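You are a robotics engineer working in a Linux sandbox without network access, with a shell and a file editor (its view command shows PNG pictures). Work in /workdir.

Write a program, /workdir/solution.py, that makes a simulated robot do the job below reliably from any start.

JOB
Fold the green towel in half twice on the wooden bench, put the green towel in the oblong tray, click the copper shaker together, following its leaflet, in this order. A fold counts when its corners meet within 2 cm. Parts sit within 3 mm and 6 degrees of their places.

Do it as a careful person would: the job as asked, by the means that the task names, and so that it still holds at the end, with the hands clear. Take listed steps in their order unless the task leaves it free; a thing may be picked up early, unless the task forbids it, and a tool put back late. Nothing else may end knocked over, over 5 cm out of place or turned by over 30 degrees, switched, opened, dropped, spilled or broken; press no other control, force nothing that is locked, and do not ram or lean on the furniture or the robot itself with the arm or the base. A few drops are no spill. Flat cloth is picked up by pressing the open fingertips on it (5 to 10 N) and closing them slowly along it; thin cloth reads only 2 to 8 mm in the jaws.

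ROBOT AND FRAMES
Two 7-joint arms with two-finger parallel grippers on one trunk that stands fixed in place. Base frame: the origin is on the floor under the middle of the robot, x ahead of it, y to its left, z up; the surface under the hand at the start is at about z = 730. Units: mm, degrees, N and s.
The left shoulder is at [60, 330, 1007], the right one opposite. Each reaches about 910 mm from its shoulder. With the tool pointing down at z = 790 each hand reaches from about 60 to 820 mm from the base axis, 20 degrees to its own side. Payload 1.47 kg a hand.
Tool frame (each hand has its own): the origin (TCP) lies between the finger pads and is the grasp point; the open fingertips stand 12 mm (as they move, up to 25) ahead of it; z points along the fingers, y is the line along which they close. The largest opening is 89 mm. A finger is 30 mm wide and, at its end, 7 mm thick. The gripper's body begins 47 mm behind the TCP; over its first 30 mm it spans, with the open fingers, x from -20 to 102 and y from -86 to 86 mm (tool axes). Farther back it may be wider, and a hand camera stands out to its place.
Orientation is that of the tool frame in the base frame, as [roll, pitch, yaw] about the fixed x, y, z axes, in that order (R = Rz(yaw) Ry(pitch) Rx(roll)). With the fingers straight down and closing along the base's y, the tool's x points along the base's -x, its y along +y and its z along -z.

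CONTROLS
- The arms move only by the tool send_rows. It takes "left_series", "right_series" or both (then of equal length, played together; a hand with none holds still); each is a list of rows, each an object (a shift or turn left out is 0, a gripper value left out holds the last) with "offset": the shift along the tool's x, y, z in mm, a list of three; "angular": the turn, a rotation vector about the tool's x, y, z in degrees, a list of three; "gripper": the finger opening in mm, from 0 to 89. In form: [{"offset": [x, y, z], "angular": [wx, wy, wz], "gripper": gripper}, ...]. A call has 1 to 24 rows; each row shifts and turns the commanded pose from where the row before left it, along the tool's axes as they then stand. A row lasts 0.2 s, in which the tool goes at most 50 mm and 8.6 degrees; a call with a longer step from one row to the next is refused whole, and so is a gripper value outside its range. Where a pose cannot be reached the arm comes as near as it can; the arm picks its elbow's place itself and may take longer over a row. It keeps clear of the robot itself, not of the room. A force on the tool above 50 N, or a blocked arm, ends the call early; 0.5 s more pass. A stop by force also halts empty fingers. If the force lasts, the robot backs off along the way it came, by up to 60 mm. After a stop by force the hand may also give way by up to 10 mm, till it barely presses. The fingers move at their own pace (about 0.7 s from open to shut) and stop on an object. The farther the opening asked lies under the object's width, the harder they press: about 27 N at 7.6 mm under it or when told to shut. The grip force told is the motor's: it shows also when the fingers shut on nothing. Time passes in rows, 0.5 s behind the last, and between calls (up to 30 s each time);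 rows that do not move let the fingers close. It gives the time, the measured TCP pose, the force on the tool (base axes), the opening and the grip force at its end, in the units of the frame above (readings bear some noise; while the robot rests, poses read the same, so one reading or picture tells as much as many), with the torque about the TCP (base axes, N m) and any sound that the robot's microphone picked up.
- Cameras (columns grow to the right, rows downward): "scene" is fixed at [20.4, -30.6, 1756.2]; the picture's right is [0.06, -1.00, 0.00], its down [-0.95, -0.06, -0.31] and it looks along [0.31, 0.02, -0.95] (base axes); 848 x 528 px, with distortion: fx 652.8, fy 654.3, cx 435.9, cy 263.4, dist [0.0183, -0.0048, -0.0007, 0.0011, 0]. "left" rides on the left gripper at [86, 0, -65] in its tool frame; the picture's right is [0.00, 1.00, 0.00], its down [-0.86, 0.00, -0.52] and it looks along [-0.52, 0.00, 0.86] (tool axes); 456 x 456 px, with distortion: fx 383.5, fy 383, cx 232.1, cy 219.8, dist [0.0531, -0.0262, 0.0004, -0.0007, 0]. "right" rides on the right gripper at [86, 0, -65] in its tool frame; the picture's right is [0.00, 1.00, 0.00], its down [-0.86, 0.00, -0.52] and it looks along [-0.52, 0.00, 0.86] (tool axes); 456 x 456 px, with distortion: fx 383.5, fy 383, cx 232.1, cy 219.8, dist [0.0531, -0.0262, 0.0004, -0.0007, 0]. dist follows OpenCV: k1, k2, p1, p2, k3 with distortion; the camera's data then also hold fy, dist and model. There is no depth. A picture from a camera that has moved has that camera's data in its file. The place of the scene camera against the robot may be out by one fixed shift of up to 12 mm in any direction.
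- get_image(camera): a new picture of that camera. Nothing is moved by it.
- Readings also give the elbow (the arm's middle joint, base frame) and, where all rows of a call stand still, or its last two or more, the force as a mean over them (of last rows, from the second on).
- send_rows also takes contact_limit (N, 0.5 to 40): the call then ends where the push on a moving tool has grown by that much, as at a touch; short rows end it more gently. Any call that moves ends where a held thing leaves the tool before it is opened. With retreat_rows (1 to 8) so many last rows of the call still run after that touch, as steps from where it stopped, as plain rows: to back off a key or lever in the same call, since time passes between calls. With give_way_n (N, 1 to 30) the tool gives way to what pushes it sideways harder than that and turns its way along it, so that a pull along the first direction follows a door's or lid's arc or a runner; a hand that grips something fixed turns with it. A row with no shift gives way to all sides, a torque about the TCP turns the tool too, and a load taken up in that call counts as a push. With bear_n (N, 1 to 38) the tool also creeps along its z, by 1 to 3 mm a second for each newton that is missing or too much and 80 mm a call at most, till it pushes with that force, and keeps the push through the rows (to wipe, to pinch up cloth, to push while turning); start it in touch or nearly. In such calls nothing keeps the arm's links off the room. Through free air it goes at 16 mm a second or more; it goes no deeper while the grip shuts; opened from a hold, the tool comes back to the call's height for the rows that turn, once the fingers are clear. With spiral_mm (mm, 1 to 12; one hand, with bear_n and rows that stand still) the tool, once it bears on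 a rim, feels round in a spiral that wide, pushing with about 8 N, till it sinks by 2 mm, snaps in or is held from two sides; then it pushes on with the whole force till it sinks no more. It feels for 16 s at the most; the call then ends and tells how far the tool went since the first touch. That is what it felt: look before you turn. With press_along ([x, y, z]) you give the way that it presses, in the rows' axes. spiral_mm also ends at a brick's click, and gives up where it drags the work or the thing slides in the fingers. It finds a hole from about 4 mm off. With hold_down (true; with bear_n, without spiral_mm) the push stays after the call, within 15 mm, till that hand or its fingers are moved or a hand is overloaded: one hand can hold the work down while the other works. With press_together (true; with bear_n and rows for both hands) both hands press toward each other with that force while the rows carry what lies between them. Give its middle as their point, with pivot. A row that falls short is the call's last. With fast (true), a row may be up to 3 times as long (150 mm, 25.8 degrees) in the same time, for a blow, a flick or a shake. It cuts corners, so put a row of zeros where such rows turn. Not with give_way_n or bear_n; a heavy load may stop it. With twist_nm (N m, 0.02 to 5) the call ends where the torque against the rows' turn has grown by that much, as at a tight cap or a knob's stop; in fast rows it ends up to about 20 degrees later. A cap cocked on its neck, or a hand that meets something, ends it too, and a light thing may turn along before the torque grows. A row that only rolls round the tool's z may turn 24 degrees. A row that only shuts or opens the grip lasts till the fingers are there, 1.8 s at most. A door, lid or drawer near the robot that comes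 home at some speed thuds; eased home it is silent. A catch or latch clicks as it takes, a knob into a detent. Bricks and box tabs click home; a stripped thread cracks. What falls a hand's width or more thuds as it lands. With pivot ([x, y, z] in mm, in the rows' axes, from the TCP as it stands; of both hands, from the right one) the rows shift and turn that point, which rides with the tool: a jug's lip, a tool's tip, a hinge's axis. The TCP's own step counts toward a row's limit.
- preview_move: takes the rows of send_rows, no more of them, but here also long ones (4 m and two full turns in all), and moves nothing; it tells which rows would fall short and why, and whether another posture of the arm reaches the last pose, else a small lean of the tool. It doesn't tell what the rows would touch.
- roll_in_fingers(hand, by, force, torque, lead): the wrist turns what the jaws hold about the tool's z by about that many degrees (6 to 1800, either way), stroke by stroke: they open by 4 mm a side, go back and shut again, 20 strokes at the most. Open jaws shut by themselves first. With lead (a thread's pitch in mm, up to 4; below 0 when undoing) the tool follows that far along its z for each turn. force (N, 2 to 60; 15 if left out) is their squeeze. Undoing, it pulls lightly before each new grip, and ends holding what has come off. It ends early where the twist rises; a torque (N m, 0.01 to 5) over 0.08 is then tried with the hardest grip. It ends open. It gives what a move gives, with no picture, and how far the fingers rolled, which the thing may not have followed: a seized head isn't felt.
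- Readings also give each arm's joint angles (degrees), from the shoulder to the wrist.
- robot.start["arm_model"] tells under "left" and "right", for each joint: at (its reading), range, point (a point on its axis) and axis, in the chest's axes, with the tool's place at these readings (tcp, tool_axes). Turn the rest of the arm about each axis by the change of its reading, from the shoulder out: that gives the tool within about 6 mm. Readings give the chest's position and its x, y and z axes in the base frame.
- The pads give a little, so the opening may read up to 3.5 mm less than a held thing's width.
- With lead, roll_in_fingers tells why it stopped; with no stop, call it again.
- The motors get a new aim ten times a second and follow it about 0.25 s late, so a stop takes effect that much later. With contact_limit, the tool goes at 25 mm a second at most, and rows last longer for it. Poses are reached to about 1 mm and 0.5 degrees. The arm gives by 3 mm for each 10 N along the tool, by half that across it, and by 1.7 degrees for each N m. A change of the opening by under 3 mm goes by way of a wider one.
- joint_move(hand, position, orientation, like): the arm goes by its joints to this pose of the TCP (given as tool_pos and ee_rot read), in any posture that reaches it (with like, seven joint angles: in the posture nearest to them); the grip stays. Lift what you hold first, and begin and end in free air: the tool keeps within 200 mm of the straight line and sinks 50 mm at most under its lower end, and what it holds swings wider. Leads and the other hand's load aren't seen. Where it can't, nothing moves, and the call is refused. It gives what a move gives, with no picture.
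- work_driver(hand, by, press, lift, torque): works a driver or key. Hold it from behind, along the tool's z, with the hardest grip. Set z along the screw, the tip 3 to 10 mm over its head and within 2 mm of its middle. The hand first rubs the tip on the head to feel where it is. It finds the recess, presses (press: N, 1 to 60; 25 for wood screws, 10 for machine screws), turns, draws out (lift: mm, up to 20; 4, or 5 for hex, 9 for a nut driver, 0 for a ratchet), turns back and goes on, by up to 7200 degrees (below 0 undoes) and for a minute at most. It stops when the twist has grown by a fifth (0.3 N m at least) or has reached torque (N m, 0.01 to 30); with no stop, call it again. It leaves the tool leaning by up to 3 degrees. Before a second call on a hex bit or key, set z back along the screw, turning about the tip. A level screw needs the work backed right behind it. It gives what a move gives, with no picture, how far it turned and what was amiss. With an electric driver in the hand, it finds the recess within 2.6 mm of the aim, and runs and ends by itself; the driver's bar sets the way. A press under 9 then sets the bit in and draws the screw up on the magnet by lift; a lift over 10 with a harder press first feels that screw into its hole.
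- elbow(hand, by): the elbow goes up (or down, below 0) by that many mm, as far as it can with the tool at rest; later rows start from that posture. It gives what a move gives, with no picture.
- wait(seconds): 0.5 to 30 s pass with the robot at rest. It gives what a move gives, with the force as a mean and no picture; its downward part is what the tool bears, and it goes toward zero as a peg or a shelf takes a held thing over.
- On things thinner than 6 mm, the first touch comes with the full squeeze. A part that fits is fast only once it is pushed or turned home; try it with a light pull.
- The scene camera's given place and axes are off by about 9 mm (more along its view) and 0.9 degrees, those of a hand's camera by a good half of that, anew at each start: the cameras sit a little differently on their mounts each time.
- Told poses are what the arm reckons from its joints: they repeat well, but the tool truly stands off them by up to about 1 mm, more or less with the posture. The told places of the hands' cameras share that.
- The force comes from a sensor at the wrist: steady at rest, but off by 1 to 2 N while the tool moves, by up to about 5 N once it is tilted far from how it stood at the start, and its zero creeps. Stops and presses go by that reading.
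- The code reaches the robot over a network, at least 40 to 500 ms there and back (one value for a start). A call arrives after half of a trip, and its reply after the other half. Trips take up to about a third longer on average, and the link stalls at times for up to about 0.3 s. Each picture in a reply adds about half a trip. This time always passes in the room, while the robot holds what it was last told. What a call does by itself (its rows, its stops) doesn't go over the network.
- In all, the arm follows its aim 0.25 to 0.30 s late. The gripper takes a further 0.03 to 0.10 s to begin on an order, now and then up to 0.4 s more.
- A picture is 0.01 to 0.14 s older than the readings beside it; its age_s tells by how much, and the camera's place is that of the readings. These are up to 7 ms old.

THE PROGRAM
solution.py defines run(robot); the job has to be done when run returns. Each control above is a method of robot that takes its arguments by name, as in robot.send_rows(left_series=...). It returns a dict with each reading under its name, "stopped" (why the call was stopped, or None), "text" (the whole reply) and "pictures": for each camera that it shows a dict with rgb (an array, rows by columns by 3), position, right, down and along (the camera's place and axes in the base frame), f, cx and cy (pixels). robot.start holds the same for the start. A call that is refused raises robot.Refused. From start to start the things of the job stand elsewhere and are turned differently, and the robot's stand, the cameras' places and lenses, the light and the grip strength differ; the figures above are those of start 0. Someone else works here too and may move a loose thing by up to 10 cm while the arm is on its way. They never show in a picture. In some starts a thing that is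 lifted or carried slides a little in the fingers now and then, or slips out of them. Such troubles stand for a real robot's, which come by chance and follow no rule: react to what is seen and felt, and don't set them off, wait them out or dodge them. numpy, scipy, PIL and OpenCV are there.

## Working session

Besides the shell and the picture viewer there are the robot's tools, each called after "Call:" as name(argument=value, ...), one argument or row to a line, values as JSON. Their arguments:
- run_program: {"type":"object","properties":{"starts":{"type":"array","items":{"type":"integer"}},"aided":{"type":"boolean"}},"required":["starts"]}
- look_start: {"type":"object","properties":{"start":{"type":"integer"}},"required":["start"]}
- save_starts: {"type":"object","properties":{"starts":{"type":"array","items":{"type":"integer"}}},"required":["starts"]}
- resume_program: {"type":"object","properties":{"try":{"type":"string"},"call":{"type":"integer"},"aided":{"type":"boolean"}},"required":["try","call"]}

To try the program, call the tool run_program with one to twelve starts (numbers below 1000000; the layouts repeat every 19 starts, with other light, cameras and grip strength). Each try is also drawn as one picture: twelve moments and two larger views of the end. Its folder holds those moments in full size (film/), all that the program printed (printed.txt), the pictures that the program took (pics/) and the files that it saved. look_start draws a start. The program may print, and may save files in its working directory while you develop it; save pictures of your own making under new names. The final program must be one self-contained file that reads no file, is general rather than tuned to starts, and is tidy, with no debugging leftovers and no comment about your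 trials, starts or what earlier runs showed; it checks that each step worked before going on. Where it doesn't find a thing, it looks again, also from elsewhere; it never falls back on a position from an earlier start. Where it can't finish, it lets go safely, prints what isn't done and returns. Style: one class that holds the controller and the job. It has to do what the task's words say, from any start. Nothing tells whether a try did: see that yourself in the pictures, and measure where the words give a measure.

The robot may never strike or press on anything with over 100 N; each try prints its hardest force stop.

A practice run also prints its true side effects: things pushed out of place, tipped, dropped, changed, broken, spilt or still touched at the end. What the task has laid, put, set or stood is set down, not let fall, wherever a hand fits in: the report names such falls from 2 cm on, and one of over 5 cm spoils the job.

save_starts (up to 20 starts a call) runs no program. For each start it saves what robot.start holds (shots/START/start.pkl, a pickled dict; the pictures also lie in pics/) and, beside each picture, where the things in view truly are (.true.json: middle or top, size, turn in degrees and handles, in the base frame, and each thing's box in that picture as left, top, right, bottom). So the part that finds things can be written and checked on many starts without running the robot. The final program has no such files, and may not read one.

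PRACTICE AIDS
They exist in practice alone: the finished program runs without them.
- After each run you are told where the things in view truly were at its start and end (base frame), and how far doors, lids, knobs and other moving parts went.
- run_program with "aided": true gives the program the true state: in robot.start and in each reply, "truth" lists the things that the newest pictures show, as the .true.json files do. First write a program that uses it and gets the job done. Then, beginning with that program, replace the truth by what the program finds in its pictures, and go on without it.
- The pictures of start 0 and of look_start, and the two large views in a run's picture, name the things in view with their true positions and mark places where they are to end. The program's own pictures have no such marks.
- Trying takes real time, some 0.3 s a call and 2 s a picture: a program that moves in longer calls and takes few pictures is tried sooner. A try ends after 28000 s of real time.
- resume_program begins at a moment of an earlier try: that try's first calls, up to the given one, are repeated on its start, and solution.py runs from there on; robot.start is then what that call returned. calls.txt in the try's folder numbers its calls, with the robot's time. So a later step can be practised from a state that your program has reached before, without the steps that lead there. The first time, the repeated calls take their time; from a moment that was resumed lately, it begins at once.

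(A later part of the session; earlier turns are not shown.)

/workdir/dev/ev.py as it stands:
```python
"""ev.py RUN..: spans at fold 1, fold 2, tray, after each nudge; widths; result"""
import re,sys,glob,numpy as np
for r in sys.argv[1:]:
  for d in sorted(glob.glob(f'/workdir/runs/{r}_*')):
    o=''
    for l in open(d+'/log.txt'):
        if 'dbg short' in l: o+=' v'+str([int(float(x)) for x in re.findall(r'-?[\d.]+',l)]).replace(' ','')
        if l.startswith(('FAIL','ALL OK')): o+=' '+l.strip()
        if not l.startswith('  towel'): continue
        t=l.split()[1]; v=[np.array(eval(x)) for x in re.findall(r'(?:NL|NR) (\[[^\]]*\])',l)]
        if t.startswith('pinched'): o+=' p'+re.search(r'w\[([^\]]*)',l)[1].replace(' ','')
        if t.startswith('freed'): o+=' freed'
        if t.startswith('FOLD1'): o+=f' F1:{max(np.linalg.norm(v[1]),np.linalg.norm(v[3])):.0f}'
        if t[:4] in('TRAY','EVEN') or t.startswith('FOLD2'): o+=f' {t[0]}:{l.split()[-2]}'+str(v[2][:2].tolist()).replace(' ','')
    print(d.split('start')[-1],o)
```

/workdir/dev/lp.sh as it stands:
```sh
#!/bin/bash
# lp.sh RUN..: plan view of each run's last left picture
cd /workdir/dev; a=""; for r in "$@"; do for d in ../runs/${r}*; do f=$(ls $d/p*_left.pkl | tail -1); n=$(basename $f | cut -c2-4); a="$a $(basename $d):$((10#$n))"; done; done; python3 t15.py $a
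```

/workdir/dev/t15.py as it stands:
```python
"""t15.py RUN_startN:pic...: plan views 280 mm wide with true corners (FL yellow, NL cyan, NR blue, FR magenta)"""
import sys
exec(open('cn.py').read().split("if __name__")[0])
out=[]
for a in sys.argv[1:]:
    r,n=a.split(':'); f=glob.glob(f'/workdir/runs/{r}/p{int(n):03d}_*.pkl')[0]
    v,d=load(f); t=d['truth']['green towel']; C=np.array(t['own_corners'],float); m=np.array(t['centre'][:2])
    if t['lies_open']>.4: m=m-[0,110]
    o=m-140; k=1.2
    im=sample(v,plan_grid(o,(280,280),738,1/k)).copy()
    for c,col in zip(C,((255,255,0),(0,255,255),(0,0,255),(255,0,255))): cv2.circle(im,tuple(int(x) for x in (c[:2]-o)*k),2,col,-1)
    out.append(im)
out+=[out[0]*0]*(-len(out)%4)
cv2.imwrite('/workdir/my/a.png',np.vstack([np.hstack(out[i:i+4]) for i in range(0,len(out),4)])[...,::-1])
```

Call:
run_program(
  starts=[38,39,40,41,42,43,44,45,46,47,48,49],
  aided=true,
)

```text
start 38: the program ran to its end; ended at 196 s after 102 calls; force stops 0; side effects: none; picture: runs/069_start38/film.png
truly, at the start (base frame, mm): green towel middle [405.0, 29.0, 731.0], its own corners [[563.0, 244.0, 731.0], [262.0, 247.0, 731.0], [254.0, -176.0, 731.0], [554.0, -179.0, 732.0]], 100% lying open; wooden bench top [499.0, -251.0, 730.0], turned 90.0 degrees; shaker boot middle [414.0, -257.0, 739.0], turned 8.0 degrees; shaker tin middle [443.0, -345.0, 774.0], turned -84.0 degrees; strainer middle [294.0, -267.0, 737.0], turned 77.0 degrees; shaker dome middle [514.0, -225.0, 751.0], turned 74.0 degrees; shaker cap middle [264.0, -369.0, 739.0], turned -141.0 degrees; blue box inner wall middle [378.0, -451.0, 731.0], turned to 0.0 degrees (shut 90.0, open 0.0); blue box wall top middle [378.0, -478.0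, 731.0], turned to -0.0 degrees (shut 90.0, open 0.0); blue box right front ear middle [262.0, -504.0, 731.0], turned to -0.0 degrees (shut 90.0, open 0.0); blue box front wall middle [378.0, -506.0, 731.0], turned to -0.0 degrees (shut 90.0, open 0.0); brandy middle [562.0, -430.0, 739.0], turned -90.0 degrees; blue box left front ear middle [494.0, -504.0, 731.0], turned to -0.0 degrees (shut 90.0, open 0.0); shaker leaflet middle [702.0, -170.0, 863.0], turned -90.0 degrees; blue box right side middle [262.0, -616.0, 731.0], turned to 0.0 degrees (shut 90.0, open 0.0); blue box middle [378.0, -616.0, 731.0], turned 180.0 degrees
truly, at the end (base frame, mm): green towel middle [374.0, 366.0, 744.0], its own corners [[269.0, 311.0, 736.0], [274.0, 307.0, 735.0], [285.0, 316.0, 744.0], [271.0, 309.0, 738.0]], 22% lying open; wooden bench top [499.0, -251.0, 730.0], turned 90.0 degrees; tray top [375.0, 375.0, 734.0], turned -90.0 degrees; shaker boot middle [414.0, -257.0, 739.0], turned 8.0 degrees; shaker tin middle [443.0, -345.0, 774.0], turned -84.0 degrees; strainer middle [294.0, -267.0, 737.0], turned 77.0 degrees; shaker dome middle [514.0, -225.0, 751.0], turned 74.0 degrees; shaker cap middle [264.0, -369.0, 739.0], turned -141.0 degrees; ring handle middle [355.0, 580.0, 760.0], turned 90.0 degrees; blue box right front ear middle [262.0, -504.0, 731.0], turned to -0.0 degrees (shut 90.0, open 0.0); blue box wall top middle [378.0, -478.0, 731.0], turned to -0.0 degrees (shut 90.0, open 0.0); blue box inner wall middle [378.0, -451.0, 731.0], turned to 0.0 degrees (shut 90.0, open 0.0); blue box front wall middle [378.0, -506.0, 731.0], turned to -0.0 degrees (shut 90.0, open 0.0); oblong tray middle [375.0, 375.0, 740.0], turned -90.0 degrees; green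 shot cup middle [440.0, 580.0, 758.0], turned 90.0 degrees; blue box right side middle [262.0, -616.0, 731.0], turned to 0.0 degrees (shut 90.0, open 0.0)
truly, parts that move: blue box inner wall turns from 90 (shut) to 0 (open) degrees: 0 at the start, 0 to 0 on the way, 0 at the end; blue box wall top turns from 90 (shut) to 0 (open) degrees: -0 at the start, -0 to -0 on the way, -0 at the end; blue box right front ear turns from 90 (shut) to 0 (open) degrees: -0 at the start, -0 to -0 on the way, -0 at the end; blue box front wall turns from 90 (shut) to 0 (open) degrees: -0 at the start, -0 to -0 on the way, -0 at the end; blue box left front ear turns from 90 (shut) to 0 (open) degrees: -0 at the start, -0 to -0 on the way, -0 at the end; blue box right side turns from 90 (shut) to 0 (open) degrees: 0 at the start, 0 to 0 on the way, 0 at the end; blue box left side turns from 90 (shut) to 0 (open) degrees: 0 at the start, 0 to 0 on the way, 0 at the end

start 39: the program ran to its end; ended at 227 s after 111 calls; force stops 0; side effects: none; picture: runs/069_start39/film.png
truly, at the start (base frame, mm): green towel middle [537.0, 39.0, 731.0], its own corners [[690.0, 255.0, 731.0], [390.0, 253.0, 731.0], [390.0, -170.0, 731.0], [690.0, -166.0, 732.0]], 100% lying open; wooden bench top [649.0, -251.0, 730.0], turned 90.0 degrees; tray top [541.0, 354.0, 734.0], turned -89.0 degrees; shaker boot middle [499.0, -354.0, 739.0], turned -81.0 degrees; shaker tin middle [654.0, -279.0, 774.0], turned 81.0 degrees; strainer middle [495.0, -266.0, 737.0], turned -4.0 degrees; shaker dome middle [405.0, -267.0, 751.0], turned -80.0 degrees; shaker cap middle [381.0, -362.0, 739.0], turned -176.0 degrees; blue box inner wall middle [528.0, -451.0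, 731.0], turned to 0.0 degrees (shut 90.0, open 0.0); blue box right front ear middle [413.0, -504.0, 731.0], turned to -0.0 degrees (shut 90.0, open 0.0); oblong tray middle [541.0, 354.0, 740.0], turned -89.0 degrees; blue box wall top middle [528.0, -478.0, 731.0], turned to -0.0 degrees (shut 90.0, open 0.0); blue box front wall middle [528.0, -505.0, 731.0], turned to -0.0 degrees (shut 90.0, open 0.0)
truly, at the end (base frame, mm): green towel middle [545.0, 357.0, 743.0], its own corners [[451.0, 285.0, 737.0], [454.0, 286.0, 735.0], [461.0, 283.0, 744.0], [457.0, 278.0, 737.0]], 23% lying open; tray top [541.0, 359.0, 734.0], turned -91.0 degrees; shaker boot middle [499.0, -354.0, 739.0], turned -81.0 degrees; shaker tin middle [654.0, -279.0, 774.0], turned 81.0 degrees; strainer middle [495.0, -266.0, 737.0], turned -4.0 degrees; shaker dome middle [405.0, -267.0, 751.0], turned -80.0 degrees; shaker cap middle [381.0, -362.0, 739.0], turned -176.0 degrees; blue box right side middle [413.0, -616.0, 731.0], turned to 0.0 degrees (shut 90.0, open 0.0); ring handle middle [505.0, 580.0, 760.0], turned 90.0 degrees; blue box inner wall middle [528.0, -451.0, 731.0], turned to 0.0 degrees (shut 90.0, open 0.0); oblong tray middle [541.0, 359.0, 740.0], turned -91.0 degrees; cover ring middle [505.0, 655.0, 736.0], turned 90.0 degrees; green shot cup middle [590.0, 580.0, 758.0], turned 90.0 degrees
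truly, parts that move: blue box inner wall turns from 90 (shut) to 0 (open) degrees: 0 at the start, 0 to 0 on the way, 0 at the end; blue box right front ear turns from 90 (shut) to 0 (open) degrees: -0 at the start, -0 to -0 on the way, -0 at the end; blue box wall top turns from 90 (shut) to 0 (open) degrees: -0 at the start, -0 to -0 on the way, -0 at the end; blue box front wall turns from 90 (shut) to 0 (open) degrees: -0 at the start, -0 to -0 on the way, -0 at the end; blue box left front ear turns from 90 (shut) to 0 (open) degrees: -0 at the start, -0 to -0 on the way, -0 at the end; blue box right side turns from 90 (shut) to 0 (open) degrees: 0 at the start, 0 to 0 on the way, 0 at the end

start 40: the program ran to its end; ended at 222 s after 111 calls; force stops 0; side effects: none; picture: runs/069_start40/film.png
truly, at the start (base frame, mm): green towel middle [505.0, 29.0, 731.0], its own corners [[663.0, 244.0, 731.0], [362.0, 247.0, 731.0], [354.0, -176.0, 731.0], [654.0, -179.0, 732.0]], 100% lying open; wooden bench top [599.0, -251.0, 730.0], turned 90.0 degrees; tray top [499.0, 364.0, 734.0], turned -93.0 degrees; shaker boot middle [463.0, -249.0, 739.0], turned -140.0 degrees; shaker tin middle [456.0, -364.0, 774.0], turned 99.0 degrees; strainer middle [349.0, -268.0, 737.0], turned 23.0 degrees; shaker dome middle [591.0, -318.0, 751.0], turned -44.0 degrees; shaker cap middle [616.0, -224.0, 739.0], turned 118.0 degrees; blue box inner wall middle [478.0, -451.0, 731.0], turned to 0.0 degrees (shut 90.0, open 0.0); blue box wall top middle [478.0, -478.0, 731.0], turned to -0.0 degrees (shut 90.0, open 0.0); blue box front wall middle [478.0, -505.0, 731.0], turned to -0.0 degrees (shut 90.0, open 0.0); brandy middle [662.0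, -429.0, 739.0], turned -90.0 degrees; blue box left front ear middle [594.0, -504.0, 731.0], turned to -0.0 degrees (shut 90.0, open 0.0); blue box right front ear middle [363.0, -504.0, 731.0], turned to -0.0 degrees (shut 90.0, open 0.0); curacao middle [662.0, -534.0, 739.0], turned -90.0 degrees; blue box middle [478.0, -616.0, 731.0], turned -180.0 degrees
truly, at the end (base frame, mm): green towel middle [408.0, 26.0, 733.0], its own corners [[338.0, 240.0, 737.0], [342.0, 238.0, 731.0], [347.0, -182.0, 731.0], [343.0, -177.0, 731.0]], 50% lying open; wooden bench top [599.0, -251.0, 730.0], turned 90.0 degrees; tray top [499.0, 364.0, 734.0], turned -93.0 degrees; shaker boot middle [463.0, -249.0, 739.0], turned -140.0 degrees; shaker tin middle [456.0, -364.0, 774.0], turned 99.0 degrees; strainer middle [349.0, -268.0, 737.0], turned 23.0 degrees; shaker dome middle [591.0, -318.0, 751.0], turned -44.0 degrees; shaker cap middle [616.0, -224.0, 739.0], turned 118.0 degrees; blue box right front ear middle [363.0, -504.0, 731.0], turned to -0.0 degrees (shut 90.0, open 0.0); ring handle middle [455.0, 580.0, 760.0], turned 90.0 degrees; blue box right side middle [363.0, -616.0, 731.0], turned to 0.0 degrees (shut 90.0, open 0.0); blue box wall top middle [478.0, -478.0, 731.0], turned to -0.0 degrees (shut 90.0, open 0.0); blue box inner wall middle [478.0, -451.0, 731.0], turned to 0.0 degrees (shut 90.0, open 0.0); blue box front wall middle [478.0, -505.0, 731.0], turned to -0.0 degrees (shut 90.0, open 0.0); oblong tray middle [499.0, 364.0, 740.0], turned -93.0 degrees; blue box middle [478.0, -616.0, 731.0], turned -180.0 degrees
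truly, parts that move: blue box inner wall turns from 90 (shut) to 0 (open) degrees: 0 at the start, 0 to 0 on the way, 0 at the end; blue box wall top turns from 90 (shut) to 0 (open) degrees: -0 at the start, -0 to -0 on the way, -0 at the end; blue box front wall turns from 90 (shut) to 0 (open) degrees: -0 at the start, -0 to -0 on the way, -0 at the end; blue box left front ear turns from 90 (shut) to 0 (open) degrees: -0 at the start, -0 to -0 on the way, -0 at the end; blue box right front ear turns from 90 (shut) to 0 (open) degrees: -0 at the start, -0 to -0 on the way, -0 at the end; blue box right side turns from 90 (shut) to 0 (open) degrees: 0 at the start, 0 to 0 on the way, 0 at the end; blue box right back ear turns from 90 (shut) to 0 (open) degrees: 0 at the start, 0 to 0 on the way, 0 at the end

start 41: the program ran to its end; ended at 235 s after 113 calls; force stops 0; side effects: none; picture: runs/069_start41/film.png
truly, at the start (base frame, mm): green towel middle [616.0, -54.0, 731.0], its own corners [[773.0, 161.0, 731.0], [473.0, 163.0, 731.0], [466.0, -259.0, 731.0], [765.0, -261.0, 732.0]], 100% lying open; wooden bench top [699.0, -351.0, 730.0], turned 90.0 degrees; tray top [644.0, 275.0, 734.0], turned -91.0 degrees; shaker boot middle [608.0, -368.0, 739.0], turned -37.0 degrees; shaker tin middle [679.0, -459.0, 774.0], turned 104.0 degrees; strainer middle [471.0, -418.0, 737.0], turned 136.0 degrees; shaker dome middle [703.0, -372.0, 751.0], turned 80.0 degrees; shaker cap middle [550.0, -462.0, 739.0], turned 114.0 degrees; blue box right front ear middle [462.0, -604.0, 731.0], turned to -0.0 degrees (shut 90.0, open 0.0); blue box inner wall middle [578.0, -551.0, 731.0], turned to 0.0 degrees (shut 90.0, open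 0.0); blue box wall top middle [578.0, -578.0, 731.0], turned to -0.0 degrees (shut 90.0, open 0.0); blue box front wall middle [578.0, -606.0, 731.0], turned to -0.0 degrees (shut 90.0, open 0.0)
truly, at the end (base frame, mm): green towel middle [645.0, 283.0, 745.0], its own corners [[558.0, 208.0, 736.0], [556.0, 210.0, 735.0], [567.0, 208.0, 743.0], [560.0, 206.0, 737.0]], 21% lying open; wooden bench top [699.0, -351.0, 730.0], turned 90.0 degrees; tray top [644.0, 275.0, 734.0], turned -91.0 degrees; shaker boot middle [608.0, -368.0, 739.0], turned -37.0 degrees; shaker tin middle [679.0, -459.0, 774.0], turned 104.0 degrees; strainer middle [471.0, -418.0, 737.0], turned 136.0 degrees; shaker dome middle [703.0, -372.0, 751.0], turned 80.0 degrees; shaker cap middle [550.0, -462.0, 739.0], turned 114.0 degrees; blue box right front ear middle [462.0, -604.0, 731.0], turned to -0.0 degrees (shut 90.0, open 0.0); ring handle middle [555.0, 480.0, 760.0], turned 90.0 degrees; cover ring middle [555.0, 555.0, 736.0], turned 90.0 degrees; blue box inner wall middle [578.0, -551.0, 731.0], turned to 0.0 degrees (shut 90.0, open 0.0); blue box right side middle [462.0, -716.0, 731.0], turned to 0.0 degrees (shut 90.0, open 0.0); blue box wall top middle [578.0, -578.0, 731.0], turned to -0.0 degrees (shut 90.0, open 0.0); blue box front wall middle [578.0, -606.0, 731.0], turned to -0.0 degrees (shut 90.0, open 0.0); green shot cup middle [640.0, 480.0, 758.0], turned 90.0 degrees
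truly, parts that move: blue box right front ear turns from 90 (shut) to 0 (open) degrees: -0 at the start, -0 to -0 on the way, -0 at the end; blue box inner wall turns from 90 (shut) to 0 (open) degrees: 0 at the start, 0 to 0 on the way, 0 at the end; blue box wall top turns from 90 (shut) to 0 (open) degrees: -0 at the start, -0 to -0 on the way, -0 at the end; blue box front wall turns from 90 (shut) to 0 (open) degrees: -0 at the start, -0 to -0 on the way, -0 at the end; blue box right side turns from 90 (shut) to 0 (open) degrees: 0 at the start, 0 to 0 on the way, 0 at the end; blue box left front ear turns from 90 (shut) to 0 (open) degrees: -0 at the start, -0 to -0 on the way, -0 at the end

start 42: the program ran to its end; ended at 207 s after 94 calls; force stops 0; side effects: none; picture: runs/069_start42/film.png
truly, at the start (base frame, mm): green towel middle [455.0, 29.0, 731.0], its own corners [[613.0, 244.0, 731.0], [312.0, 247.0, 731.0], [304.0, -176.0, 731.0], [604.0, -179.0, 732.0]], 100% lying open; wooden bench top [549.0, -251.0, 730.0], turned 90.0 degrees; tray top [427.0, 360.0, 734.0], turned -93.0 degrees; shaker boot middle [462.0, -243.0, 739.0], turned 174.0 degrees; shaker tin middle [525.0, -385.0, 774.0], turned 73.0 degrees; strainer middle [342.0, -294.0, 737.0], turned 156.0 degrees; shaker dome middle [570.0, -266.0, 751.0], turned 119.0 degrees; shaker cap middle [361.0, -215.0, 739.0], turned -96.0 degrees; brandy middle [612.0, -430.0, 739.0], turned -90.0 degrees; blue box inner wall middle [428.0, -451.0, 731.0], turned to 0.0 degrees (shut 90.0, open 0.0); blue box wall top middle [428.0, -478.0, 731.0], turned to -0.0 degrees (shut 90.0, open 0.0); blue box left front ear middle [544.0, -504.0, 731.0],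 turned to -0.0 degrees (shut 90.0, open 0.0); blue box front wall middle [428.0, -505.0, 731.0], turned to -0.0 degrees (shut 90.0, open 0.0); curacao middle [612.0, -535.0, 739.0], turned -90.0 degrees; shaker leaflet middle [737.0, -161.0, 863.0], turned -89.0 degrees; blue box right front ear middle [313.0, -504.0, 731.0], turned to -0.0 degrees (shut 90.0, open 0.0)
truly, at the end (base frame, mm): green towel middle [398.0, 151.0, 736.0], its own corners [[335.0, 263.0, 734.0], [338.0, 262.0, 731.0], [343.0, 111.0, 735.0], [357.0, 263.0, 734.0]], 29% lying open; wooden bench top [549.0, -251.0, 730.0], turned 90.0 degrees; tray top [427.0, 360.0, 734.0], turned -93.0 degrees; shaker boot middle [462.0, -243.0, 739.0], turned 174.0 degrees; shaker tin middle [525.0, -385.0, 774.0], turned 73.0 degrees; strainer middle [342.0, -294.0, 737.0], turned 156.0 degrees; shaker dome middle [570.0, -266.0, 751.0], turned 119.0 degrees; shaker cap middle [361.0, -215.0, 739.0], turned -96.0 degrees; blue box right front ear middle [313.0, -504.0, 731.0], turned to -0.0 degrees (shut 90.0, open 0.0); ring handle middle [405.0, 580.0, 760.0], turned 90.0 degrees; blue box wall top middle [428.0, -478.0, 731.0], turned to -0.0 degrees (shut 90.0, open 0.0); blue box inner wall middle [428.0, -451.0, 731.0], turned to 0.0 degrees (shut 90.0, open 0.0); blue box front wall middle [428.0, -505.0, 731.0], turned to -0.0 degrees (shut 90.0, open 0.0); blue box right side middle [313.0, -616.0, 731.0], turned to 0.0 degrees (shut 90.0, open 0.0); oblong tray middle [427.0, 360.0, 740.0], turned -93.0 degrees; green shot cup middle [490.0, 580.0, 758.0], turned 90.0 degrees
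truly, parts that move: blue box inner wall turns from 90 (shut) to 0 (open) degrees: 0 at the start, 0 to 0 on the way, 0 at the end; blue box wall top turns from 90 (shut) to 0 (open) degrees: -0 at the start, -0 to -0 on the way, -0 at the end; blue box left front ear turns from 90 (shut) to 0 (open) degrees: -0 at the start, -0 to -0 on the way, -0 at the end; blue box front wall turns from 90 (shut) to 0 (open) degrees: -0 at the start, -0 to -0 on the way, -0 at the end; blue box right front ear turns from 90 (shut) to 0 (open) degrees: -0 at the start, -0 to -0 on the way, -0 at the end; blue box right side turns from 90 (shut) to 0 (open) degrees: 0 at the start, 0 to 0 on the way, 0 at the end; blue box left side turns from 90 (shut) to 0 (open) degrees: 0 at the start, 0 to 0 on the way, 0 at the end

start 43: the program ran to its end; ended at 241 s after 109 calls; force stops 0; side effects: none; picture: runs/069_start43/film.png
truly, at the start (base frame, mm): green towel middle [517.0, 37.0, 731.0], its own corners [[670.0, 255.0, 731.0], [370.0, 252.0, 731.0], [370.0, -171.0, 731.0], [670.0, -168.0, 732.0]], 100% lying open; wooden bench top [599.0, -251.0, 730.0], turned 90.0 degrees; tray top [504.0, 363.0, 734.0], turned -89.0 degrees; shaker boot middle [503.0, -258.0, 739.0], turned 57.0 degrees; shaker tin middle [540.0, -371.0, 774.0], turned 102.0 degrees; strainer middle [405.0, -259.0, 737.0], turned -152.0 degrees; shaker dome middle [603.0, -280.0, 751.0], turned 75.0 degrees; shaker cap middle [369.0, -358.0, 739.0], turned -136.0 degrees; blue box inner wall middle [478.0, -451.0, 731.0], turned to 0.0 degrees (shut 90.0, open 0.0); blue box wall top middle [478.0, -478.0, 731.0], turned to -0.0 degrees (shut 90.0, open 0.0); blue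 box front wall middle [478.0, -505.0, 731.0], turned to -0.0 degrees (shut 90.0, open 0.0); blue box right front ear middle [363.0, -504.0, 731.0], turned to -0.0 degrees (shut 90.0, open 0.0); blue box left front ear middle [594.0, -504.0, 731.0], turned to -0.0 degrees (shut 90.0, open 0.0); brandy middle [662.0, -429.0, 739.0], turned -90.0 degrees; shaker leaflet middle [783.0, -135.0, 863.0], turned -86.0 degrees; blue box middle [478.0, -616.0, 731.0], turned -180.0 degrees
truly, at the end (base frame, mm): green towel middle [503.0, 376.0, 743.0], its own corners [[410.0, 309.0, 737.0], [415.0, 309.0, 735.0], [419.0, 307.0, 742.0], [409.0, 304.0, 738.0]], 21% lying open; wooden bench top [599.0, -251.0, 730.0], turned 90.0 degrees; tray top [505.0, 370.0, 734.0], turned -91.0 degrees; shaker boot middle [503.0, -258.0, 739.0], turned 57.0 degrees; shaker tin middle [540.0, -371.0, 774.0], turned 102.0 degrees; strainer middle [405.0, -259.0, 737.0], turned -152.0 degrees; shaker dome middle [603.0, -280.0, 751.0], turned 75.0 degrees; shaker cap middle [369.0, -358.0, 739.0], turned -136.0 degrees; blue box right front ear middle [363.0, -504.0, 731.0], turned to -0.0 degrees (shut 90.0, open 0.0); ring handle middle [455.0, 580.0, 760.0], turned 90.0 degrees; blue box right side middle [363.0, -616.0, 731.0], turned to 0.0 degrees (shut 90.0, open 0.0); blue box wall top middle [478.0, -478.0, 731.0], turned to -0.0 degrees (shut 90.0, open 0.0); blue box inner wall middle [478.0, -451.0, 731.0], turned to 0.0 degrees (shut 90.0, open 0.0); blue box front wall middle [478.0, -505.0, 731.0], turned to -0.0 degrees (shut 90.0, open 0.0); oblong tray middle [505.0, 370.0, 740.0], turned -91.0 degrees; blue box middle [478.0, -616.0, 731.0], turned -180.0 degrees
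truly, parts that move: blue box inner wall turns from 90 (shut) to 0 (open) degrees: 0 at the start, 0 to 0 on the way, 0 at the end; blue box wall top turns from 90 (shut) to 0 (open) degrees: -0 at the start, -0 to -0 on the way, -0 at the end; blue box front wall turns from 90 (shut) to 0 (open) degrees: -0 at the start, -0 to -0 on the way, -0 at the end; blue box right front ear turns from 90 (shut) to 0 (open) degrees: -0 at the start, -0 to -0 on the way, -0 at the end; blue box left front ear turns from 90 (shut) to 0 (open) degrees: -0 at the start, -0 to -0 on the way, -0 at the end; blue box right side turns from 90 (shut) to 0 (open) degrees: 0 at the start, 0 to 0 on the way, 0 at the end; blue box right back ear turns from 90 (shut) to 0 (open) degrees: 0 at the start, 0 to 0 on the way, 0 at the end; blue box back wall turns from 90 (shut) to 0 (open) degrees: -0 at the start, -0 to -0 on the way, -0 at the end

start 44: the program ran to its end; ended at 248 s after 118 calls; force stops 0; side effects: none; picture: runs/069_start44/film.png
truly, at the start (base frame, mm): green towel middle [421.0, 38.0, 731.0], its own corners [[579.0, 252.0, 731.0], [279.0, 256.0, 731.0], [270.0, -167.0, 731.0], [569.0, -170.0, 732.0]], 100% lying open; wooden bench top [499.0, -251.0, 730.0], turned 90.0 degrees; tray top [390.0, 373.0, 734.0], turned -92.0 degrees; shaker boot middle [387.0, -353.0, 739.0], turned 180.0 degrees; shaker tin middle [287.0, -370.0, 774.0], turned 55.0 degrees; strainer middle [227.0, -257.0, 737.0], turned 58.0 degrees; shaker dome middle [480.0, -324.0, 751.0], turned -130.0 degrees; shaker cap middle [328.0, -254.0, 739.0], turned 73.0 degrees; shaker leaflet middle [678.0, -150.0, 863.0], turned -91.0 degrees; blue box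 inner wall middle [378.0, -451.0, 731.0], turned to 0.0 degrees (shut 90.0, open 0.0); blue box wall top middle [378.0, -478.0, 731.0], turned to -0.0 degrees (shut 90.0, open 0.0); blue box front wall middle [378.0, -505.0, 731.0], turned to -0.0 degrees (shut 90.0, open 0.0); blue box left front ear middle [494.0, -504.0, 731.0], turned to -0.0 degrees (shut 90.0, open 0.0); brandy middle [562.0, -430.0, 739.0], turned -90.0 degrees; curacao middle [562.0, -535.0, 739.0], turned -90.0 degrees; blue box middle [378.0, -616.0, 731.0], turned -180.0 degrees
truly, at the end (base frame, mm): green towel middle [393.0, 370.0, 744.0], its own corners [[296.0, 307.0, 737.0], [300.0, 308.0, 735.0], [303.0, 300.0, 740.0], [302.0, 297.0, 737.0]], 22% lying open; wooden bench top [499.0, -251.0, 730.0], turned 90.0 degrees; tray top [390.0, 373.0, 734.0], turned -92.0 degrees; shaker boot middle [387.0, -353.0, 739.0], turned 180.0 degrees; shaker tin middle [287.0, -370.0, 774.0], turned 55.0 degrees; strainer middle [227.0, -257.0, 737.0], turned 58.0 degrees; shaker dome middle [480.0, -324.0, 751.0], turned -130.0 degrees; shaker cap middle [328.0, -254.0, 739.0], turned 73.0 degrees; ring handle middle [355.0, 580.0, 760.0], turned 90.0 degrees; blue box right front ear middle [263.0, -504.0, 731.0], turned to -0.0 degrees (shut 90.0, open 0.0); blue box wall top middle [378.0, -478.0, 731.0], turned to -0.0 degrees (shut 90.0, open 0.0); blue box inner wall middle [378.0, -451.0, 731.0], turned to 0.0 degrees (shut 90.0, open 0.0); blue box front wall middle [378.0, -505.0, 731.0], turned to -0.0 degrees (shut 90.0, open 0.0); oblong tray middle [390.0, 373.0, 740.0], turned -92.0 degrees; green shot cup middle [440.0, 580.0, 758.0], turned 90.0 degrees; blue box right side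 middle [263.0, -616.0, 731.0], turned to 0.0 degrees (shut 90.0, open 0.0)
truly, parts that move: blue box inner wall turns from 90 (shut) to 0 (open) degrees: 0 at the start, 0 to 0 on the way, 0 at the end; blue box wall top turns from 90 (shut) to 0 (open) degrees: -0 at the start, -0 to -0 on the way, -0 at the end; blue box front wall turns from 90 (shut) to 0 (open) degrees: -0 at the start, -0 to -0 on the way, -0 at the end; blue box left front ear turns from 90 (shut) to 0 (open) degrees: -0 at the start, -0 to -0 on the way, -0 at the end; blue box right side turns from 90 (shut) to 0 (open) degrees: 0 at the start, 0 to 0 on the way, 0 at the end; blue box left side turns from 90 (shut) to 0 (open) degrees: 0 at the start, 0 to 0 on the way, 0 at the end; blue box right front ear turns from 90 (shut) to 0 (open) degrees: -0 at the start, -0 to -0 on the way, -0 at the end

start 45: the program ran to its end; ended at 226 s after 109 calls; force stops 0; side effects: none; picture: runs/069_start45/film.png
truly, at the start (base frame, mm): green towel middle [520.0, 128.0, 731.0], its own corners [[692.0, 332.0, 731.0], [393.0, 355.0, 731.0], [356.0, -66.0, 731.0], [654.0, -89.0, 732.0]], 100% lying open; wooden bench top [599.0, -151.0, 730.0], turned 90.0 degrees; tray top [474.0, 460.0, 734.0], turned -91.0 degrees; shaker boot middle [495.0, -143.0, 739.0], turned -98.0 degrees; shaker tin middle [571.0, -295.0, 774.0], turned -179.0 degrees; strainer middle [394.0, -156.0, 737.0], turned -144.0 degrees; shaker dome middle [632.0, -202.0, 751.0], turned 68.0 degrees; shaker cap middle [486.0, -279.0, 739.0], turned -117.0 degrees; blue box inner wall middle [478.0, -351.0, 731.0], turned to 0.0 degrees (shut 90.0, open 0.0); blue box wall top middle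 [478.0, -378.0, 731.0], turned to -0.0 degrees (shut 90.0, open 0.0); brandy middle [662.0, -329.0, 739.0], turned -90.0 degrees; blue box left front ear middle [594.0, -404.0, 731.0], turned to -0.0 degrees (shut 90.0, open 0.0); blue box front wall middle [478.0, -405.0, 731.0], turned to -0.0 degrees (shut 90.0, open 0.0); curacao middle [662.0, -434.0, 739.0], turned -90.0 degrees; blue box right front ear middle [363.0, -404.0, 731.0], turned to -0.0 degrees (shut 90.0, open 0.0); blue box left side middle [594.0, -516.0, 731.0], turned to 0.0 degrees (shut 90.0, open 0.0)
truly, at the end (base frame, mm): green towel middle [475.0, 457.0, 743.0], its own corners [[374.0, 398.0, 736.0], [377.0, 396.0, 735.0], [376.0, 401.0, 741.0], [371.0, 399.0, 738.0]], 24% lying open; wooden bench top [599.0, -151.0, 730.0], turned 90.0 degrees; tray top [474.0, 460.0, 734.0], turned -91.0 degrees; shaker boot middle [495.0, -143.0, 739.0], turned -98.0 degrees; shaker tin middle [571.0, -295.0, 774.0], turned -179.0 degrees; strainer middle [394.0, -156.0, 737.0], turned -144.0 degrees; shaker dome middle [632.0, -202.0, 751.0], turned 68.0 degrees; shaker cap middle [486.0, -279.0, 739.0], turned -117.0 degrees; blue box right side middle [363.0, -516.0, 731.0], turned to 0.0 degrees (shut 90.0, open 0.0); blue box right front ear middle [363.0, -404.0, 731.0], turned to -0.0 degrees (shut 90.0, open 0.0); oblong tray middle [474.0, 460.0, 740.0], turned -91.0 degrees; blue box right back ear middle [363.0, -626.0, 731.0], turned to 0.0 degrees (shut 90.0, open 0.0); blue box middle [478.0, -516.0, 731.0], turned -180.0 degrees; blue box front wall middle [478.0, -405.0, 731.0], turned to -0.0 degrees (shut 90.0, open 0.0); blue box wall top middle [478.0, -378.0, 731.0], turned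 to -0.0 degrees (shut 90.0, open 0.0); blue box inner wall middle [478.0, -351.0, 731.0], turned to 0.0 degrees (shut 90.0, open 0.0)
truly, parts that move: blue box inner wall turns from 90 (shut) to 0 (open) degrees: 0 at the start, 0 to 0 on the way, 0 at the end; blue box wall top turns from 90 (shut) to 0 (open) degrees: -0 at the start, -0 to -0 on the way, -0 at the end; blue box left front ear turns from 90 (shut) to 0 (open) degrees: -0 at the start, -0 to -0 on the way, -0 at the end; blue box front wall turns from 90 (shut) to 0 (open) degrees: -0 at the start, -0 to -0 on the way, -0 at the end; blue box right front ear turns from 90 (shut) to 0 (open) degrees: -0 at the start, -0 to -0 on the way, -0 at the end; blue box left side turns from 90 (shut) to 0 (open) degrees: 0 at the start, 0 to 0 on the way, 0 at the end; blue box right side turns from 90 (shut) to 0 (open) degrees: 0 at the start, 0 to 0 on the way, 0 at the end; blue box back wall turns from 90 (shut) to 0 (open) degrees: -0 at the start, -0 to -0 on the way, -0 at the end

start 46: the program ran to its end; ended at 232 s after 117 calls; force stops 0; side effects: none; picture: runs/069_start46/film.png
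truly, at the start (base frame, mm): green towel middle [605.0, -71.0, 731.0], its own corners [[763.0, 144.0, 731.0], [462.0, 147.0, 731.0], [454.0, -276.0, 731.0], [754.0, -279.0, 732.0]], 100% lying open; wooden bench top [699.0, -351.0, 730.0], turned 90.0 degrees; tray top [581.0, 280.0, 734.0], turned -90.0 degrees; shaker boot middle [582.0, -407.0, 739.0], turned -4.0 degrees; shaker tin middle [494.0, -433.0, 774.0], turned 82.0 degrees; strainer middle [498.0, -350.0, 737.0], turned -172.0 degrees; shaker dome middle [674.0, -408.0, 751.0], turned 83.0 degrees; shaker cap middle [574.0, -480.0, 739.0], turned -71.0 degrees; blue box right front ear middle [463.0, -604.0, 731.0], turned to -0.0 degrees (shut 90.0, open 0.0); blue box inner wall middle [578.0, -551.0, 731.0], turned to 0.0 degrees (shut 90.0, open 0.0); blue box wall top middle [578.0, -578.0, 731.0], turned to -0.0 degrees (shut 90.0, open 0.0)
truly, at the end (base frame, mm): green towel middle [583.0, 285.0, 745.0], its own corners [[502.0, 210.0, 737.0], [504.0, 211.0, 735.0], [504.0, 209.0, 741.0], [500.0, 205.0, 739.0]], 22% lying open; wooden bench top [699.0, -351.0, 730.0], turned 90.0 degrees; tray top [581.0, 280.0, 734.0], turned -90.0 degrees; shaker boot middle [582.0, -407.0, 739.0], turned -4.0 degrees; shaker tin middle [494.0, -433.0, 774.0], turned 82.0 degrees; strainer middle [498.0, -350.0, 737.0], turned -172.0 degrees; shaker dome middle [674.0, -408.0, 751.0], turned 83.0 degrees; shaker cap middle [574.0, -480.0, 739.0], turned -71.0 degrees; blue box right front ear middle [463.0, -604.0, 731.0], turned to -0.0 degrees (shut 90.0, open 0.0); ring handle middle [555.0, 480.0, 760.0], turned 90.0 degrees; cover ring middle [555.0, 555.0, 736.0], turned 90.0 degrees; blue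 box inner wall middle [578.0, -551.0, 731.0], turned to 0.0 degrees (shut 90.0, open 0.0); foot collar middle [555.0, 630.0, 745.0], turned 90.0 degrees; blue box right side middle [463.0, -716.0, 731.0], turned to 0.0 degrees (shut 90.0, open 0.0); blue box wall top middle [578.0, -578.0, 731.0], turned to -0.0 degrees (shut 90.0, open 0.0); blue box front wall middle [578.0, -605.0, 731.0], turned to -0.0 degrees (shut 90.0, open 0.0)
truly, parts that move: blue box right front ear turns from 90 (shut) to 0 (open) degrees: -0 at the start, -0 to -0 on the way, -0 at the end; blue box inner wall turns from 90 (shut) to 0 (open) degrees: 0 at the start, 0 to 0 on the way, 0 at the end; blue box wall top turns from 90 (shut) to 0 (open) degrees: -0 at the start, -0 to -0 on the way, -0 at the end; blue box right side turns from 90 (shut) to 0 (open) degrees: 0 at the start, 0 to 0 on the way, 0 at the end; blue box front wall turns from 90 (shut) to 0 (open) degrees: -0 at the start, -0 to -0 on the way, -0 at the end; blue box left front ear turns from 90 (shut) to 0 (open) degrees: -0 at the start, -0 to -0 on the way, -0 at the end

start 47: the program ran to its end; ended at 260 s after 126 calls; force stops 0; side effects: none; picture: runs/069_start47/film.png
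truly, at the start (base frame, mm): green towel middle [534.0, 84.0, 731.0], its own corners [[697.0, 295.0, 731.0], [397.0, 305.0, 731.0], [378.0, -117.0, 731.0], [678.0, -127.0, 732.0]], 100% lying open; wooden bench top [649.0, -201.0, 730.0], turned 90.0 degrees; tray top [559.0, 409.0, 734.0], turned -90.0 degrees; shaker boot middle [574.0, -214.0, 739.0], turned 88.0 degrees; shaker tin middle [545.0, -310.0, 774.0], turned -145.0 degrees; strainer middle [430.0, -239.0, 737.0], turned 93.0 degrees; shaker dome middle [692.0, -240.0, 751.0], turned 143.0 degrees; shaker cap middle [414.0, -318.0, 739.0], turned 138.0 degrees; blue box inner wall middle [528.0, -401.0, 731.0], turned to 0.0 degrees (shut 90.0, open 0.0); blue box wall top middle [528.0, -428.0, 731.0], turned to -0.0 degrees (shut 90.0, open 0.0); blue box front wall middle [528.0, -455.0, 731.0], turned to -0.0 degrees (shut 90.0, open 0.0); blue box right front ear middle [413.0, -454.0, 731.0], turned to -0.0 degrees (shut 90.0, open 0.0); blue box left front ear middle [644.0, -454.0, 731.0], turned to -0.0 degrees (shut 90.0, open 0.0); brandy middle [712.0, -379.0, 739.0], turned -90.0 degrees; curacao middle [712.0, -484.0, 739.0], turned -90.0 degrees; blue box middle [528.0, -566.0, 731.0], turned -180.0 degrees
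truly, at the end (base frame, mm): green towel middle [566.0, 396.0, 742.0], its own corners [[476.0, 322.0, 739.0], [481.0, 330.0, 735.0], [492.0, 319.0, 735.0], [479.0, 319.0, 736.0]], 26% lying open; wooden bench top [649.0, -201.0, 730.0], turned 90.0 degrees; tray top [560.0, 413.0, 734.0], turned -92.0 degrees; shaker boot middle [574.0, -214.0, 739.0], turned 88.0 degrees; shaker tin middle [545.0, -310.0, 774.0], turned -145.0 degrees; strainer middle [430.0, -239.0, 737.0], turned 93.0 degrees; shaker dome middle [692.0, -240.0, 751.0], turned 143.0 degrees; shaker cap middle [414.0, -318.0, 739.0], turned 138.0 degrees; blue box right front ear middle [413.0, -454.0, 731.0], turned to -0.0 degrees (shut 90.0, open 0.0); blue box right side middle [413.0, -566.0, 731.0], turned to 0.0 degrees (shut 90.0, open 0.0); blue box front wall middle [528.0, -455.0, 731.0], turned to -0.0 degrees (shut 90.0, open 0.0); blue box wall top middle [528.0, -428.0, 731.0], turned to -0.0 degrees (shut 90.0, open 0.0); ring handle middle [505.0, 630.0, 760.0], turned 90.0 degrees; blue box right back ear middle [413.0, -676.0, 731.0], turned to 0.0 degrees (shut 90.0, open 0.0); blue box inner wall middle [528.0, -401.0, 731.0], turned to 0.0 degrees (shut 90.0, open 0.0); blue box middle [528.0, -566.0, 731.0], turned -180.0 degrees
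truly, parts that move: blue box inner wall turns from 90 (shut) to 0 (open) degrees: 0 at the start, 0 to 0 on the way, 0 at the end; blue box wall top turns from 90 (shut) to 0 (open) degrees: -0 at the start, -0 to -0 on the way, -0 at the end; blue box front wall turns from 90 (shut) to 0 (open) degrees: -0 at the start, -0 to -0 on the way, -0 at the end; blue box right front ear turns from 90 (shut) to 0 (open) degrees: -0 at the start, -0 to -0 on the way, -0 at the end; blue box left front ear turns from 90 (shut) to 0 (open) degrees: -0 at the start, -0 to -0 on the way, -0 at the end; blue box right side turns from 90 (shut) to 0 (open) degrees: 0 at the start, 0 to 0 on the way, 0 at the end; blue box right back ear turns from 90 (shut) to 0 (open) degrees: 0 at the start, 0 to 0 on the way, 0 at the end; blue box back wall turns from 90 (shut) to 0 (open) degrees: -0 at the start, -0 to -0 on the way, -0 at the end

start 48: the program ran to its end; ended at 321 s after 149 calls; force stops 0; side effects: none; picture: runs/069_start48/film.png
truly, at the start (base frame, mm): green towel middle [451.0, 96.0, 731.0], its own corners [[603.0, 313.0, 731.0], [307.0, 310.0, 734.0], [302.0, -111.0, 731.0], [602.0, -110.0, 732.0]], 100% lying open; wooden bench top [549.0, -201.0, 730.0], turned 90.0 degrees; tray top [432.0, 408.0, 734.0], turned -91.0 degrees; shaker boot middle [479.0, -192.0, 739.0], turned -111.0 degrees; shaker tin middle [436.0, -315.0, 774.0], turned -77.0 degrees; strainer middle [346.0, -190.0, 737.0], turned 67.0 degrees; shaker dome middle [568.0, -259.0, 751.0], turned -180.0 degrees; shaker cap middle [281.0, -282.0, 739.0], turned -101.0 degrees; blue box inner wall middle [428.0, -401.0, 731.0], turned to 0.0 degrees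 (shut 90.0, open 0.0); blue box wall top middle [428.0, -428.0, 731.0], turned to -0.0 degrees (shut 90.0, open 0.0); shaker leaflet middle [752.0, -120.0, 863.0], turned -90.0 degrees; blue box front wall middle [428.0, -455.0, 731.0], turned to -0.0 degrees (shut 90.0, open 0.0); blue box right front ear middle [313.0, -454.0, 731.0], turned to -0.0 degrees (shut 90.0, open 0.0); brandy middle [612.0, -380.0, 739.0], turned -90.0 degrees; blue box left front ear middle [544.0, -454.0, 731.0], turned to -0.0 degrees (shut 90.0, open 0.0)
truly, at the end (base frame, mm): green towel middle [433.0, 430.0, 744.0], its own corners [[334.0, 361.0, 739.0], [339.0, 363.0, 735.0], [348.0, 361.0, 745.0], [340.0, 365.0, 742.0]], 24% lying open; wooden bench top [549.0, -201.0, 730.0], turned 90.0 degrees; tray top [433.0, 431.0, 734.0], turned -91.0 degrees; shaker boot middle [479.0, -192.0, 739.0], turned -111.0 degrees; shaker tin middle [436.0, -315.0, 774.0], turned -77.0 degrees; strainer middle [346.0, -190.0, 737.0], turned 67.0 degrees; shaker dome middle [568.0, -259.0, 751.0], turned -180.0 degrees; shaker cap middle [281.0, -282.0, 739.0], turned -101.0 degrees; blue box right front ear middle [313.0, -454.0, 731.0], turned to -0.0 degrees (shut 90.0, open 0.0); blue box right side middle [313.0, -566.0, 731.0], turned to 0.0 degrees (shut 90.0, open 0.0); blue box front wall middle [428.0, -455.0, 731.0], turned to -0.0 degrees (shut 90.0, open 0.0); blue box wall top middle [428.0, -428.0, 731.0], turned to -0.0 degrees (shut 90.0, open 0.0); oblong tray middle [433.0, 431.0, 740.0], turned -91.0 degrees; blue box inner wall middle [428.0, -401.0, 731.0], turned to 0.0 degrees (shut 90.0, open 0.0); ring handle middle [405.0, 630.0, 760.0], turned 90.0 degrees;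 blue box middle [428.0, -566.0, 731.0], turned -180.0 degrees
truly, parts that move: blue box inner wall turns from 90 (shut) to 0 (open) degrees: 0 at the start, 0 to 0 on the way, 0 at the end; blue box wall top turns from 90 (shut) to 0 (open) degrees: -0 at the start, -0 to -0 on the way, -0 at the end; blue box front wall turns from 90 (shut) to 0 (open) degrees: -0 at the start, -0 to -0 on the way, -0 at the end; blue box right front ear turns from 90 (shut) to 0 (open) degrees: -0 at the start, -0 to -0 on the way, -0 at the end; blue box left front ear turns from 90 (shut) to 0 (open) degrees: -0 at the start, -0 to -0 on the way, -0 at the end; blue box right side turns from 90 (shut) to 0 (open) degrees: 0 at the start, 0 to 0 on the way, 0 at the end; blue box back wall turns from 90 (shut) to 0 (open) degrees: -0 at the start, -0 to -0 on the way, -0 at the end

start 49: the program ran to its end; ended at 213 s after 99 calls; force stops 0; side effects: none; picture: runs/069_start49/film.png
truly, at the start (base frame, mm): green towel middle [455.0, 79.0, 731.0], its own corners [[613.0, 294.0, 731.0], [312.0, 297.0, 731.0], [304.0, -126.0, 731.0], [604.0, -129.0, 732.0]], 100% lying open; wooden bench top [549.0, -201.0, 730.0], turned 90.0 degrees; tray top [468.0, 415.0, 734.0], turned -89.0 degrees; shaker boot middle [399.0, -235.0, 739.0], turned 20.0 degrees; shaker tin middle [576.0, -190.0, 774.0], turned -179.0 degrees; strainer middle [301.0, -185.0, 737.0], turned -153.0 degrees; shaker dome middle [519.0, -306.0, 751.0], turned 52.0 degrees; shaker cap middle [339.0, -308.0, 739.0], turned 168.0 degrees; blue box inner wall middle [428.0, -401.0, 731.0], turned to 0.0 degrees (shut 90.0, open 0.0); blue box wall top middle [428.0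, -428.0, 731.0], turned to -0.0 degrees (shut 90.0, open 0.0); brandy middle [612.0, -380.0, 739.0], turned -90.0 degrees; blue box front wall middle [428.0, -455.0, 731.0], turned to -0.0 degrees (shut 90.0, open 0.0); blue box left front ear middle [544.0, -454.0, 731.0], turned to -0.0 degrees (shut 90.0, open 0.0); curacao middle [612.0, -485.0, 739.0], turned -90.0 degrees; blue box right front ear middle [313.0, -454.0, 731.0], turned to -0.0 degrees (shut 90.0, open 0.0); shaker leaflet middle [750.0, -113.0, 863.0], turned -90.0 degrees
truly, at the end (base frame, mm): green towel middle [468.0, 423.0, 744.0], its own corners [[383.0, 346.0, 737.0], [385.0, 346.0, 735.0], [390.0, 346.0, 741.0], [380.0, 342.0, 739.0]], 22% lying open; wooden bench top [549.0, -201.0, 730.0], turned 90.0 degrees; tray top [468.0, 417.0, 734.0], turned -89.0 degrees; shaker boot middle [399.0, -235.0, 739.0], turned 20.0 degrees; shaker tin middle [576.0, -190.0, 774.0], turned -179.0 degrees; strainer middle [301.0, -185.0, 737.0], turned -153.0 degrees; shaker dome middle [519.0, -306.0, 751.0], turned 52.0 degrees; shaker cap middle [339.0, -308.0, 739.0], turned 168.0 degrees; blue box right front ear middle [313.0, -454.0, 731.0], turned to -0.0 degrees (shut 90.0, open 0.0); blue box right side middle [313.0, -566.0, 731.0], turned to 0.0 degrees (shut 90.0, open 0.0); blue box front wall middle [428.0, -455.0, 731.0], turned to -0.0 degrees (shut 90.0, open 0.0); blue box wall top middle [428.0, -428.0, 731.0], turned to -0.0 degrees (shut 90.0, open 0.0); blue box inner wall middle [428.0, -401.0, 731.0], turned to 0.0 degrees (shut 90.0, open 0.0); ring handle middle [405.0, 630.0, 760.0], turned 90.0 degrees; blue box middle [428.0, -566.0, 731.0], turned -180.0 degrees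; oblong tray middle [468.0, 417.0, 740.0], turned -89.0 degrees
truly, parts that move: blue box inner wall turns from 90 (shut) to 0 (open) degrees: 0 at the start, 0 to 0 on the way, 0 at the end; blue box wall top turns from 90 (shut) to 0 (open) degrees: -0 at the start, -0 to -0 on the way, -0 at the end; blue box front wall turns from 90 (shut) to 0 (open) degrees: -0 at the start, -0 to -0 on the way, -0 at the end; blue box left front ear turns from 90 (shut) to 0 (open) degrees: -0 at the start, -0 to -0 on the way, -0 at the end; blue box right front ear turns from 90 (shut) to 0 (open) degrees: -0 at the start, -0 to -0 on the way, -0 at the end; blue box right side turns from 90 (shut) to 0 (open) degrees: 0 at the start, 0 to 0 on the way, 0 at the end; blue box right back ear turns from 90 (shut) to 0 (open) degrees: 0 at the start, 0 to 0 on the way, 0 at the end; blue box back wall turns from 90 (shut) to 0 (open) degrees: -0 at the start, -0 to -0 on the way, -0 at the end
```

```bash
cd /workdir/dev && python3 ev.py 069; python3 st.py 069 | tail -4; ./lp.sh 069
```

```text
38  p5.3,4.0 F1:14 p6.5 F:12[-1,-2] p8.7 T:19[11,9] v[-16,-10] ALL OK
39  p2.8,2.8 F1:10 p6.4 F:15[-10,-7] p9.7 T:12[7,-3] v[-5,-9] ALL OK
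40  p3.5,2.7 F1:10 p3.5 p3.5 p3.9 p4.3 FAIL the two layers of the towel's end do not come into the jaws
41  p3.1,3.1 F1:8 p6.8 F:11[-6,-5] p13.2 T:14[11,-2] v[-3,-9] ALL OK
42  p3.2,3.5 F1:10 p10.9 F:153[5,-151] FAIL the corners of the second fold do not meet
43  p2.7,4.1 F1:8 p7.3 F:12[-9,1] p8.9 T:11[4,-2] v[-11,-6] ALL OK
44  p2.8,2.3 F1:11 p6.9 F:13[-9,-3] p11.3 T:10[1,1] v[0,-16] E:12[3,-8] v[-2,-10] ALL OK
45  p2.7,2.7 F1:10 p5.1 F:12[-6,-1] p8.5 T:8[-1,5] v[-4,-8] ALL OK
46  p2.7,2.7 F1:6 p6.1 F:9[-5,-1] p4.8 T:8[0,-2] v[-4,-6] ALL OK
47  p2.6,2.6 F1:18 p8.2 F:10[-3,3] p7.3 T:20[6,17] v[-5,-56] E:25[12,-11] v[-8,-36] E:17[11,-11] v[-19,-17] FAIL the towel's corners no longer meet
48  freed p2.9,2.9 F1:17 p6.4 F:11[-1,-1] p6.1 T:15[9,-2] v[-6,-7] ALL OK
49  p3.6,2.8 F1:10 p6.4 F:14[-9,0] p7.2 T:11[5,0] v[-10,-7] ALL OK
FOLD1 12 mean [-3.2  1.1  5.7 -1.8  6.4  6.6  0.   0.   0.  10.5] sd [3.4 2.9 2.1 5.  3.1 2.4 0.  0.  0.  3.6]
FOLD2 11 mean [ -4.2   1.5   1.8  -5.2   2.9   3.2  -4.9 -15.2   7.7  24.7] sd [ 3.5  2.6  0.8  8.7  3.3  1.8  4.4 43.   2.  40.6]
pre 10 mean [-0.9 -5.3  1.8 -2.2 -7.9  3.1  3.5 -6.8  7.2 12.5] sd [2.4 3.  1.  3.  4.3 1.9 3.2 3.5 3.1 2.5]
TRAY 10 mean [-3.6  1.5  2.  -1.6 -2.   3.4  5.3  2.1  7.7 12.8] sd [2.5 5.1 0.9 3.5 5.1 1.4 4.1 6.1 1.4 4. ]
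```

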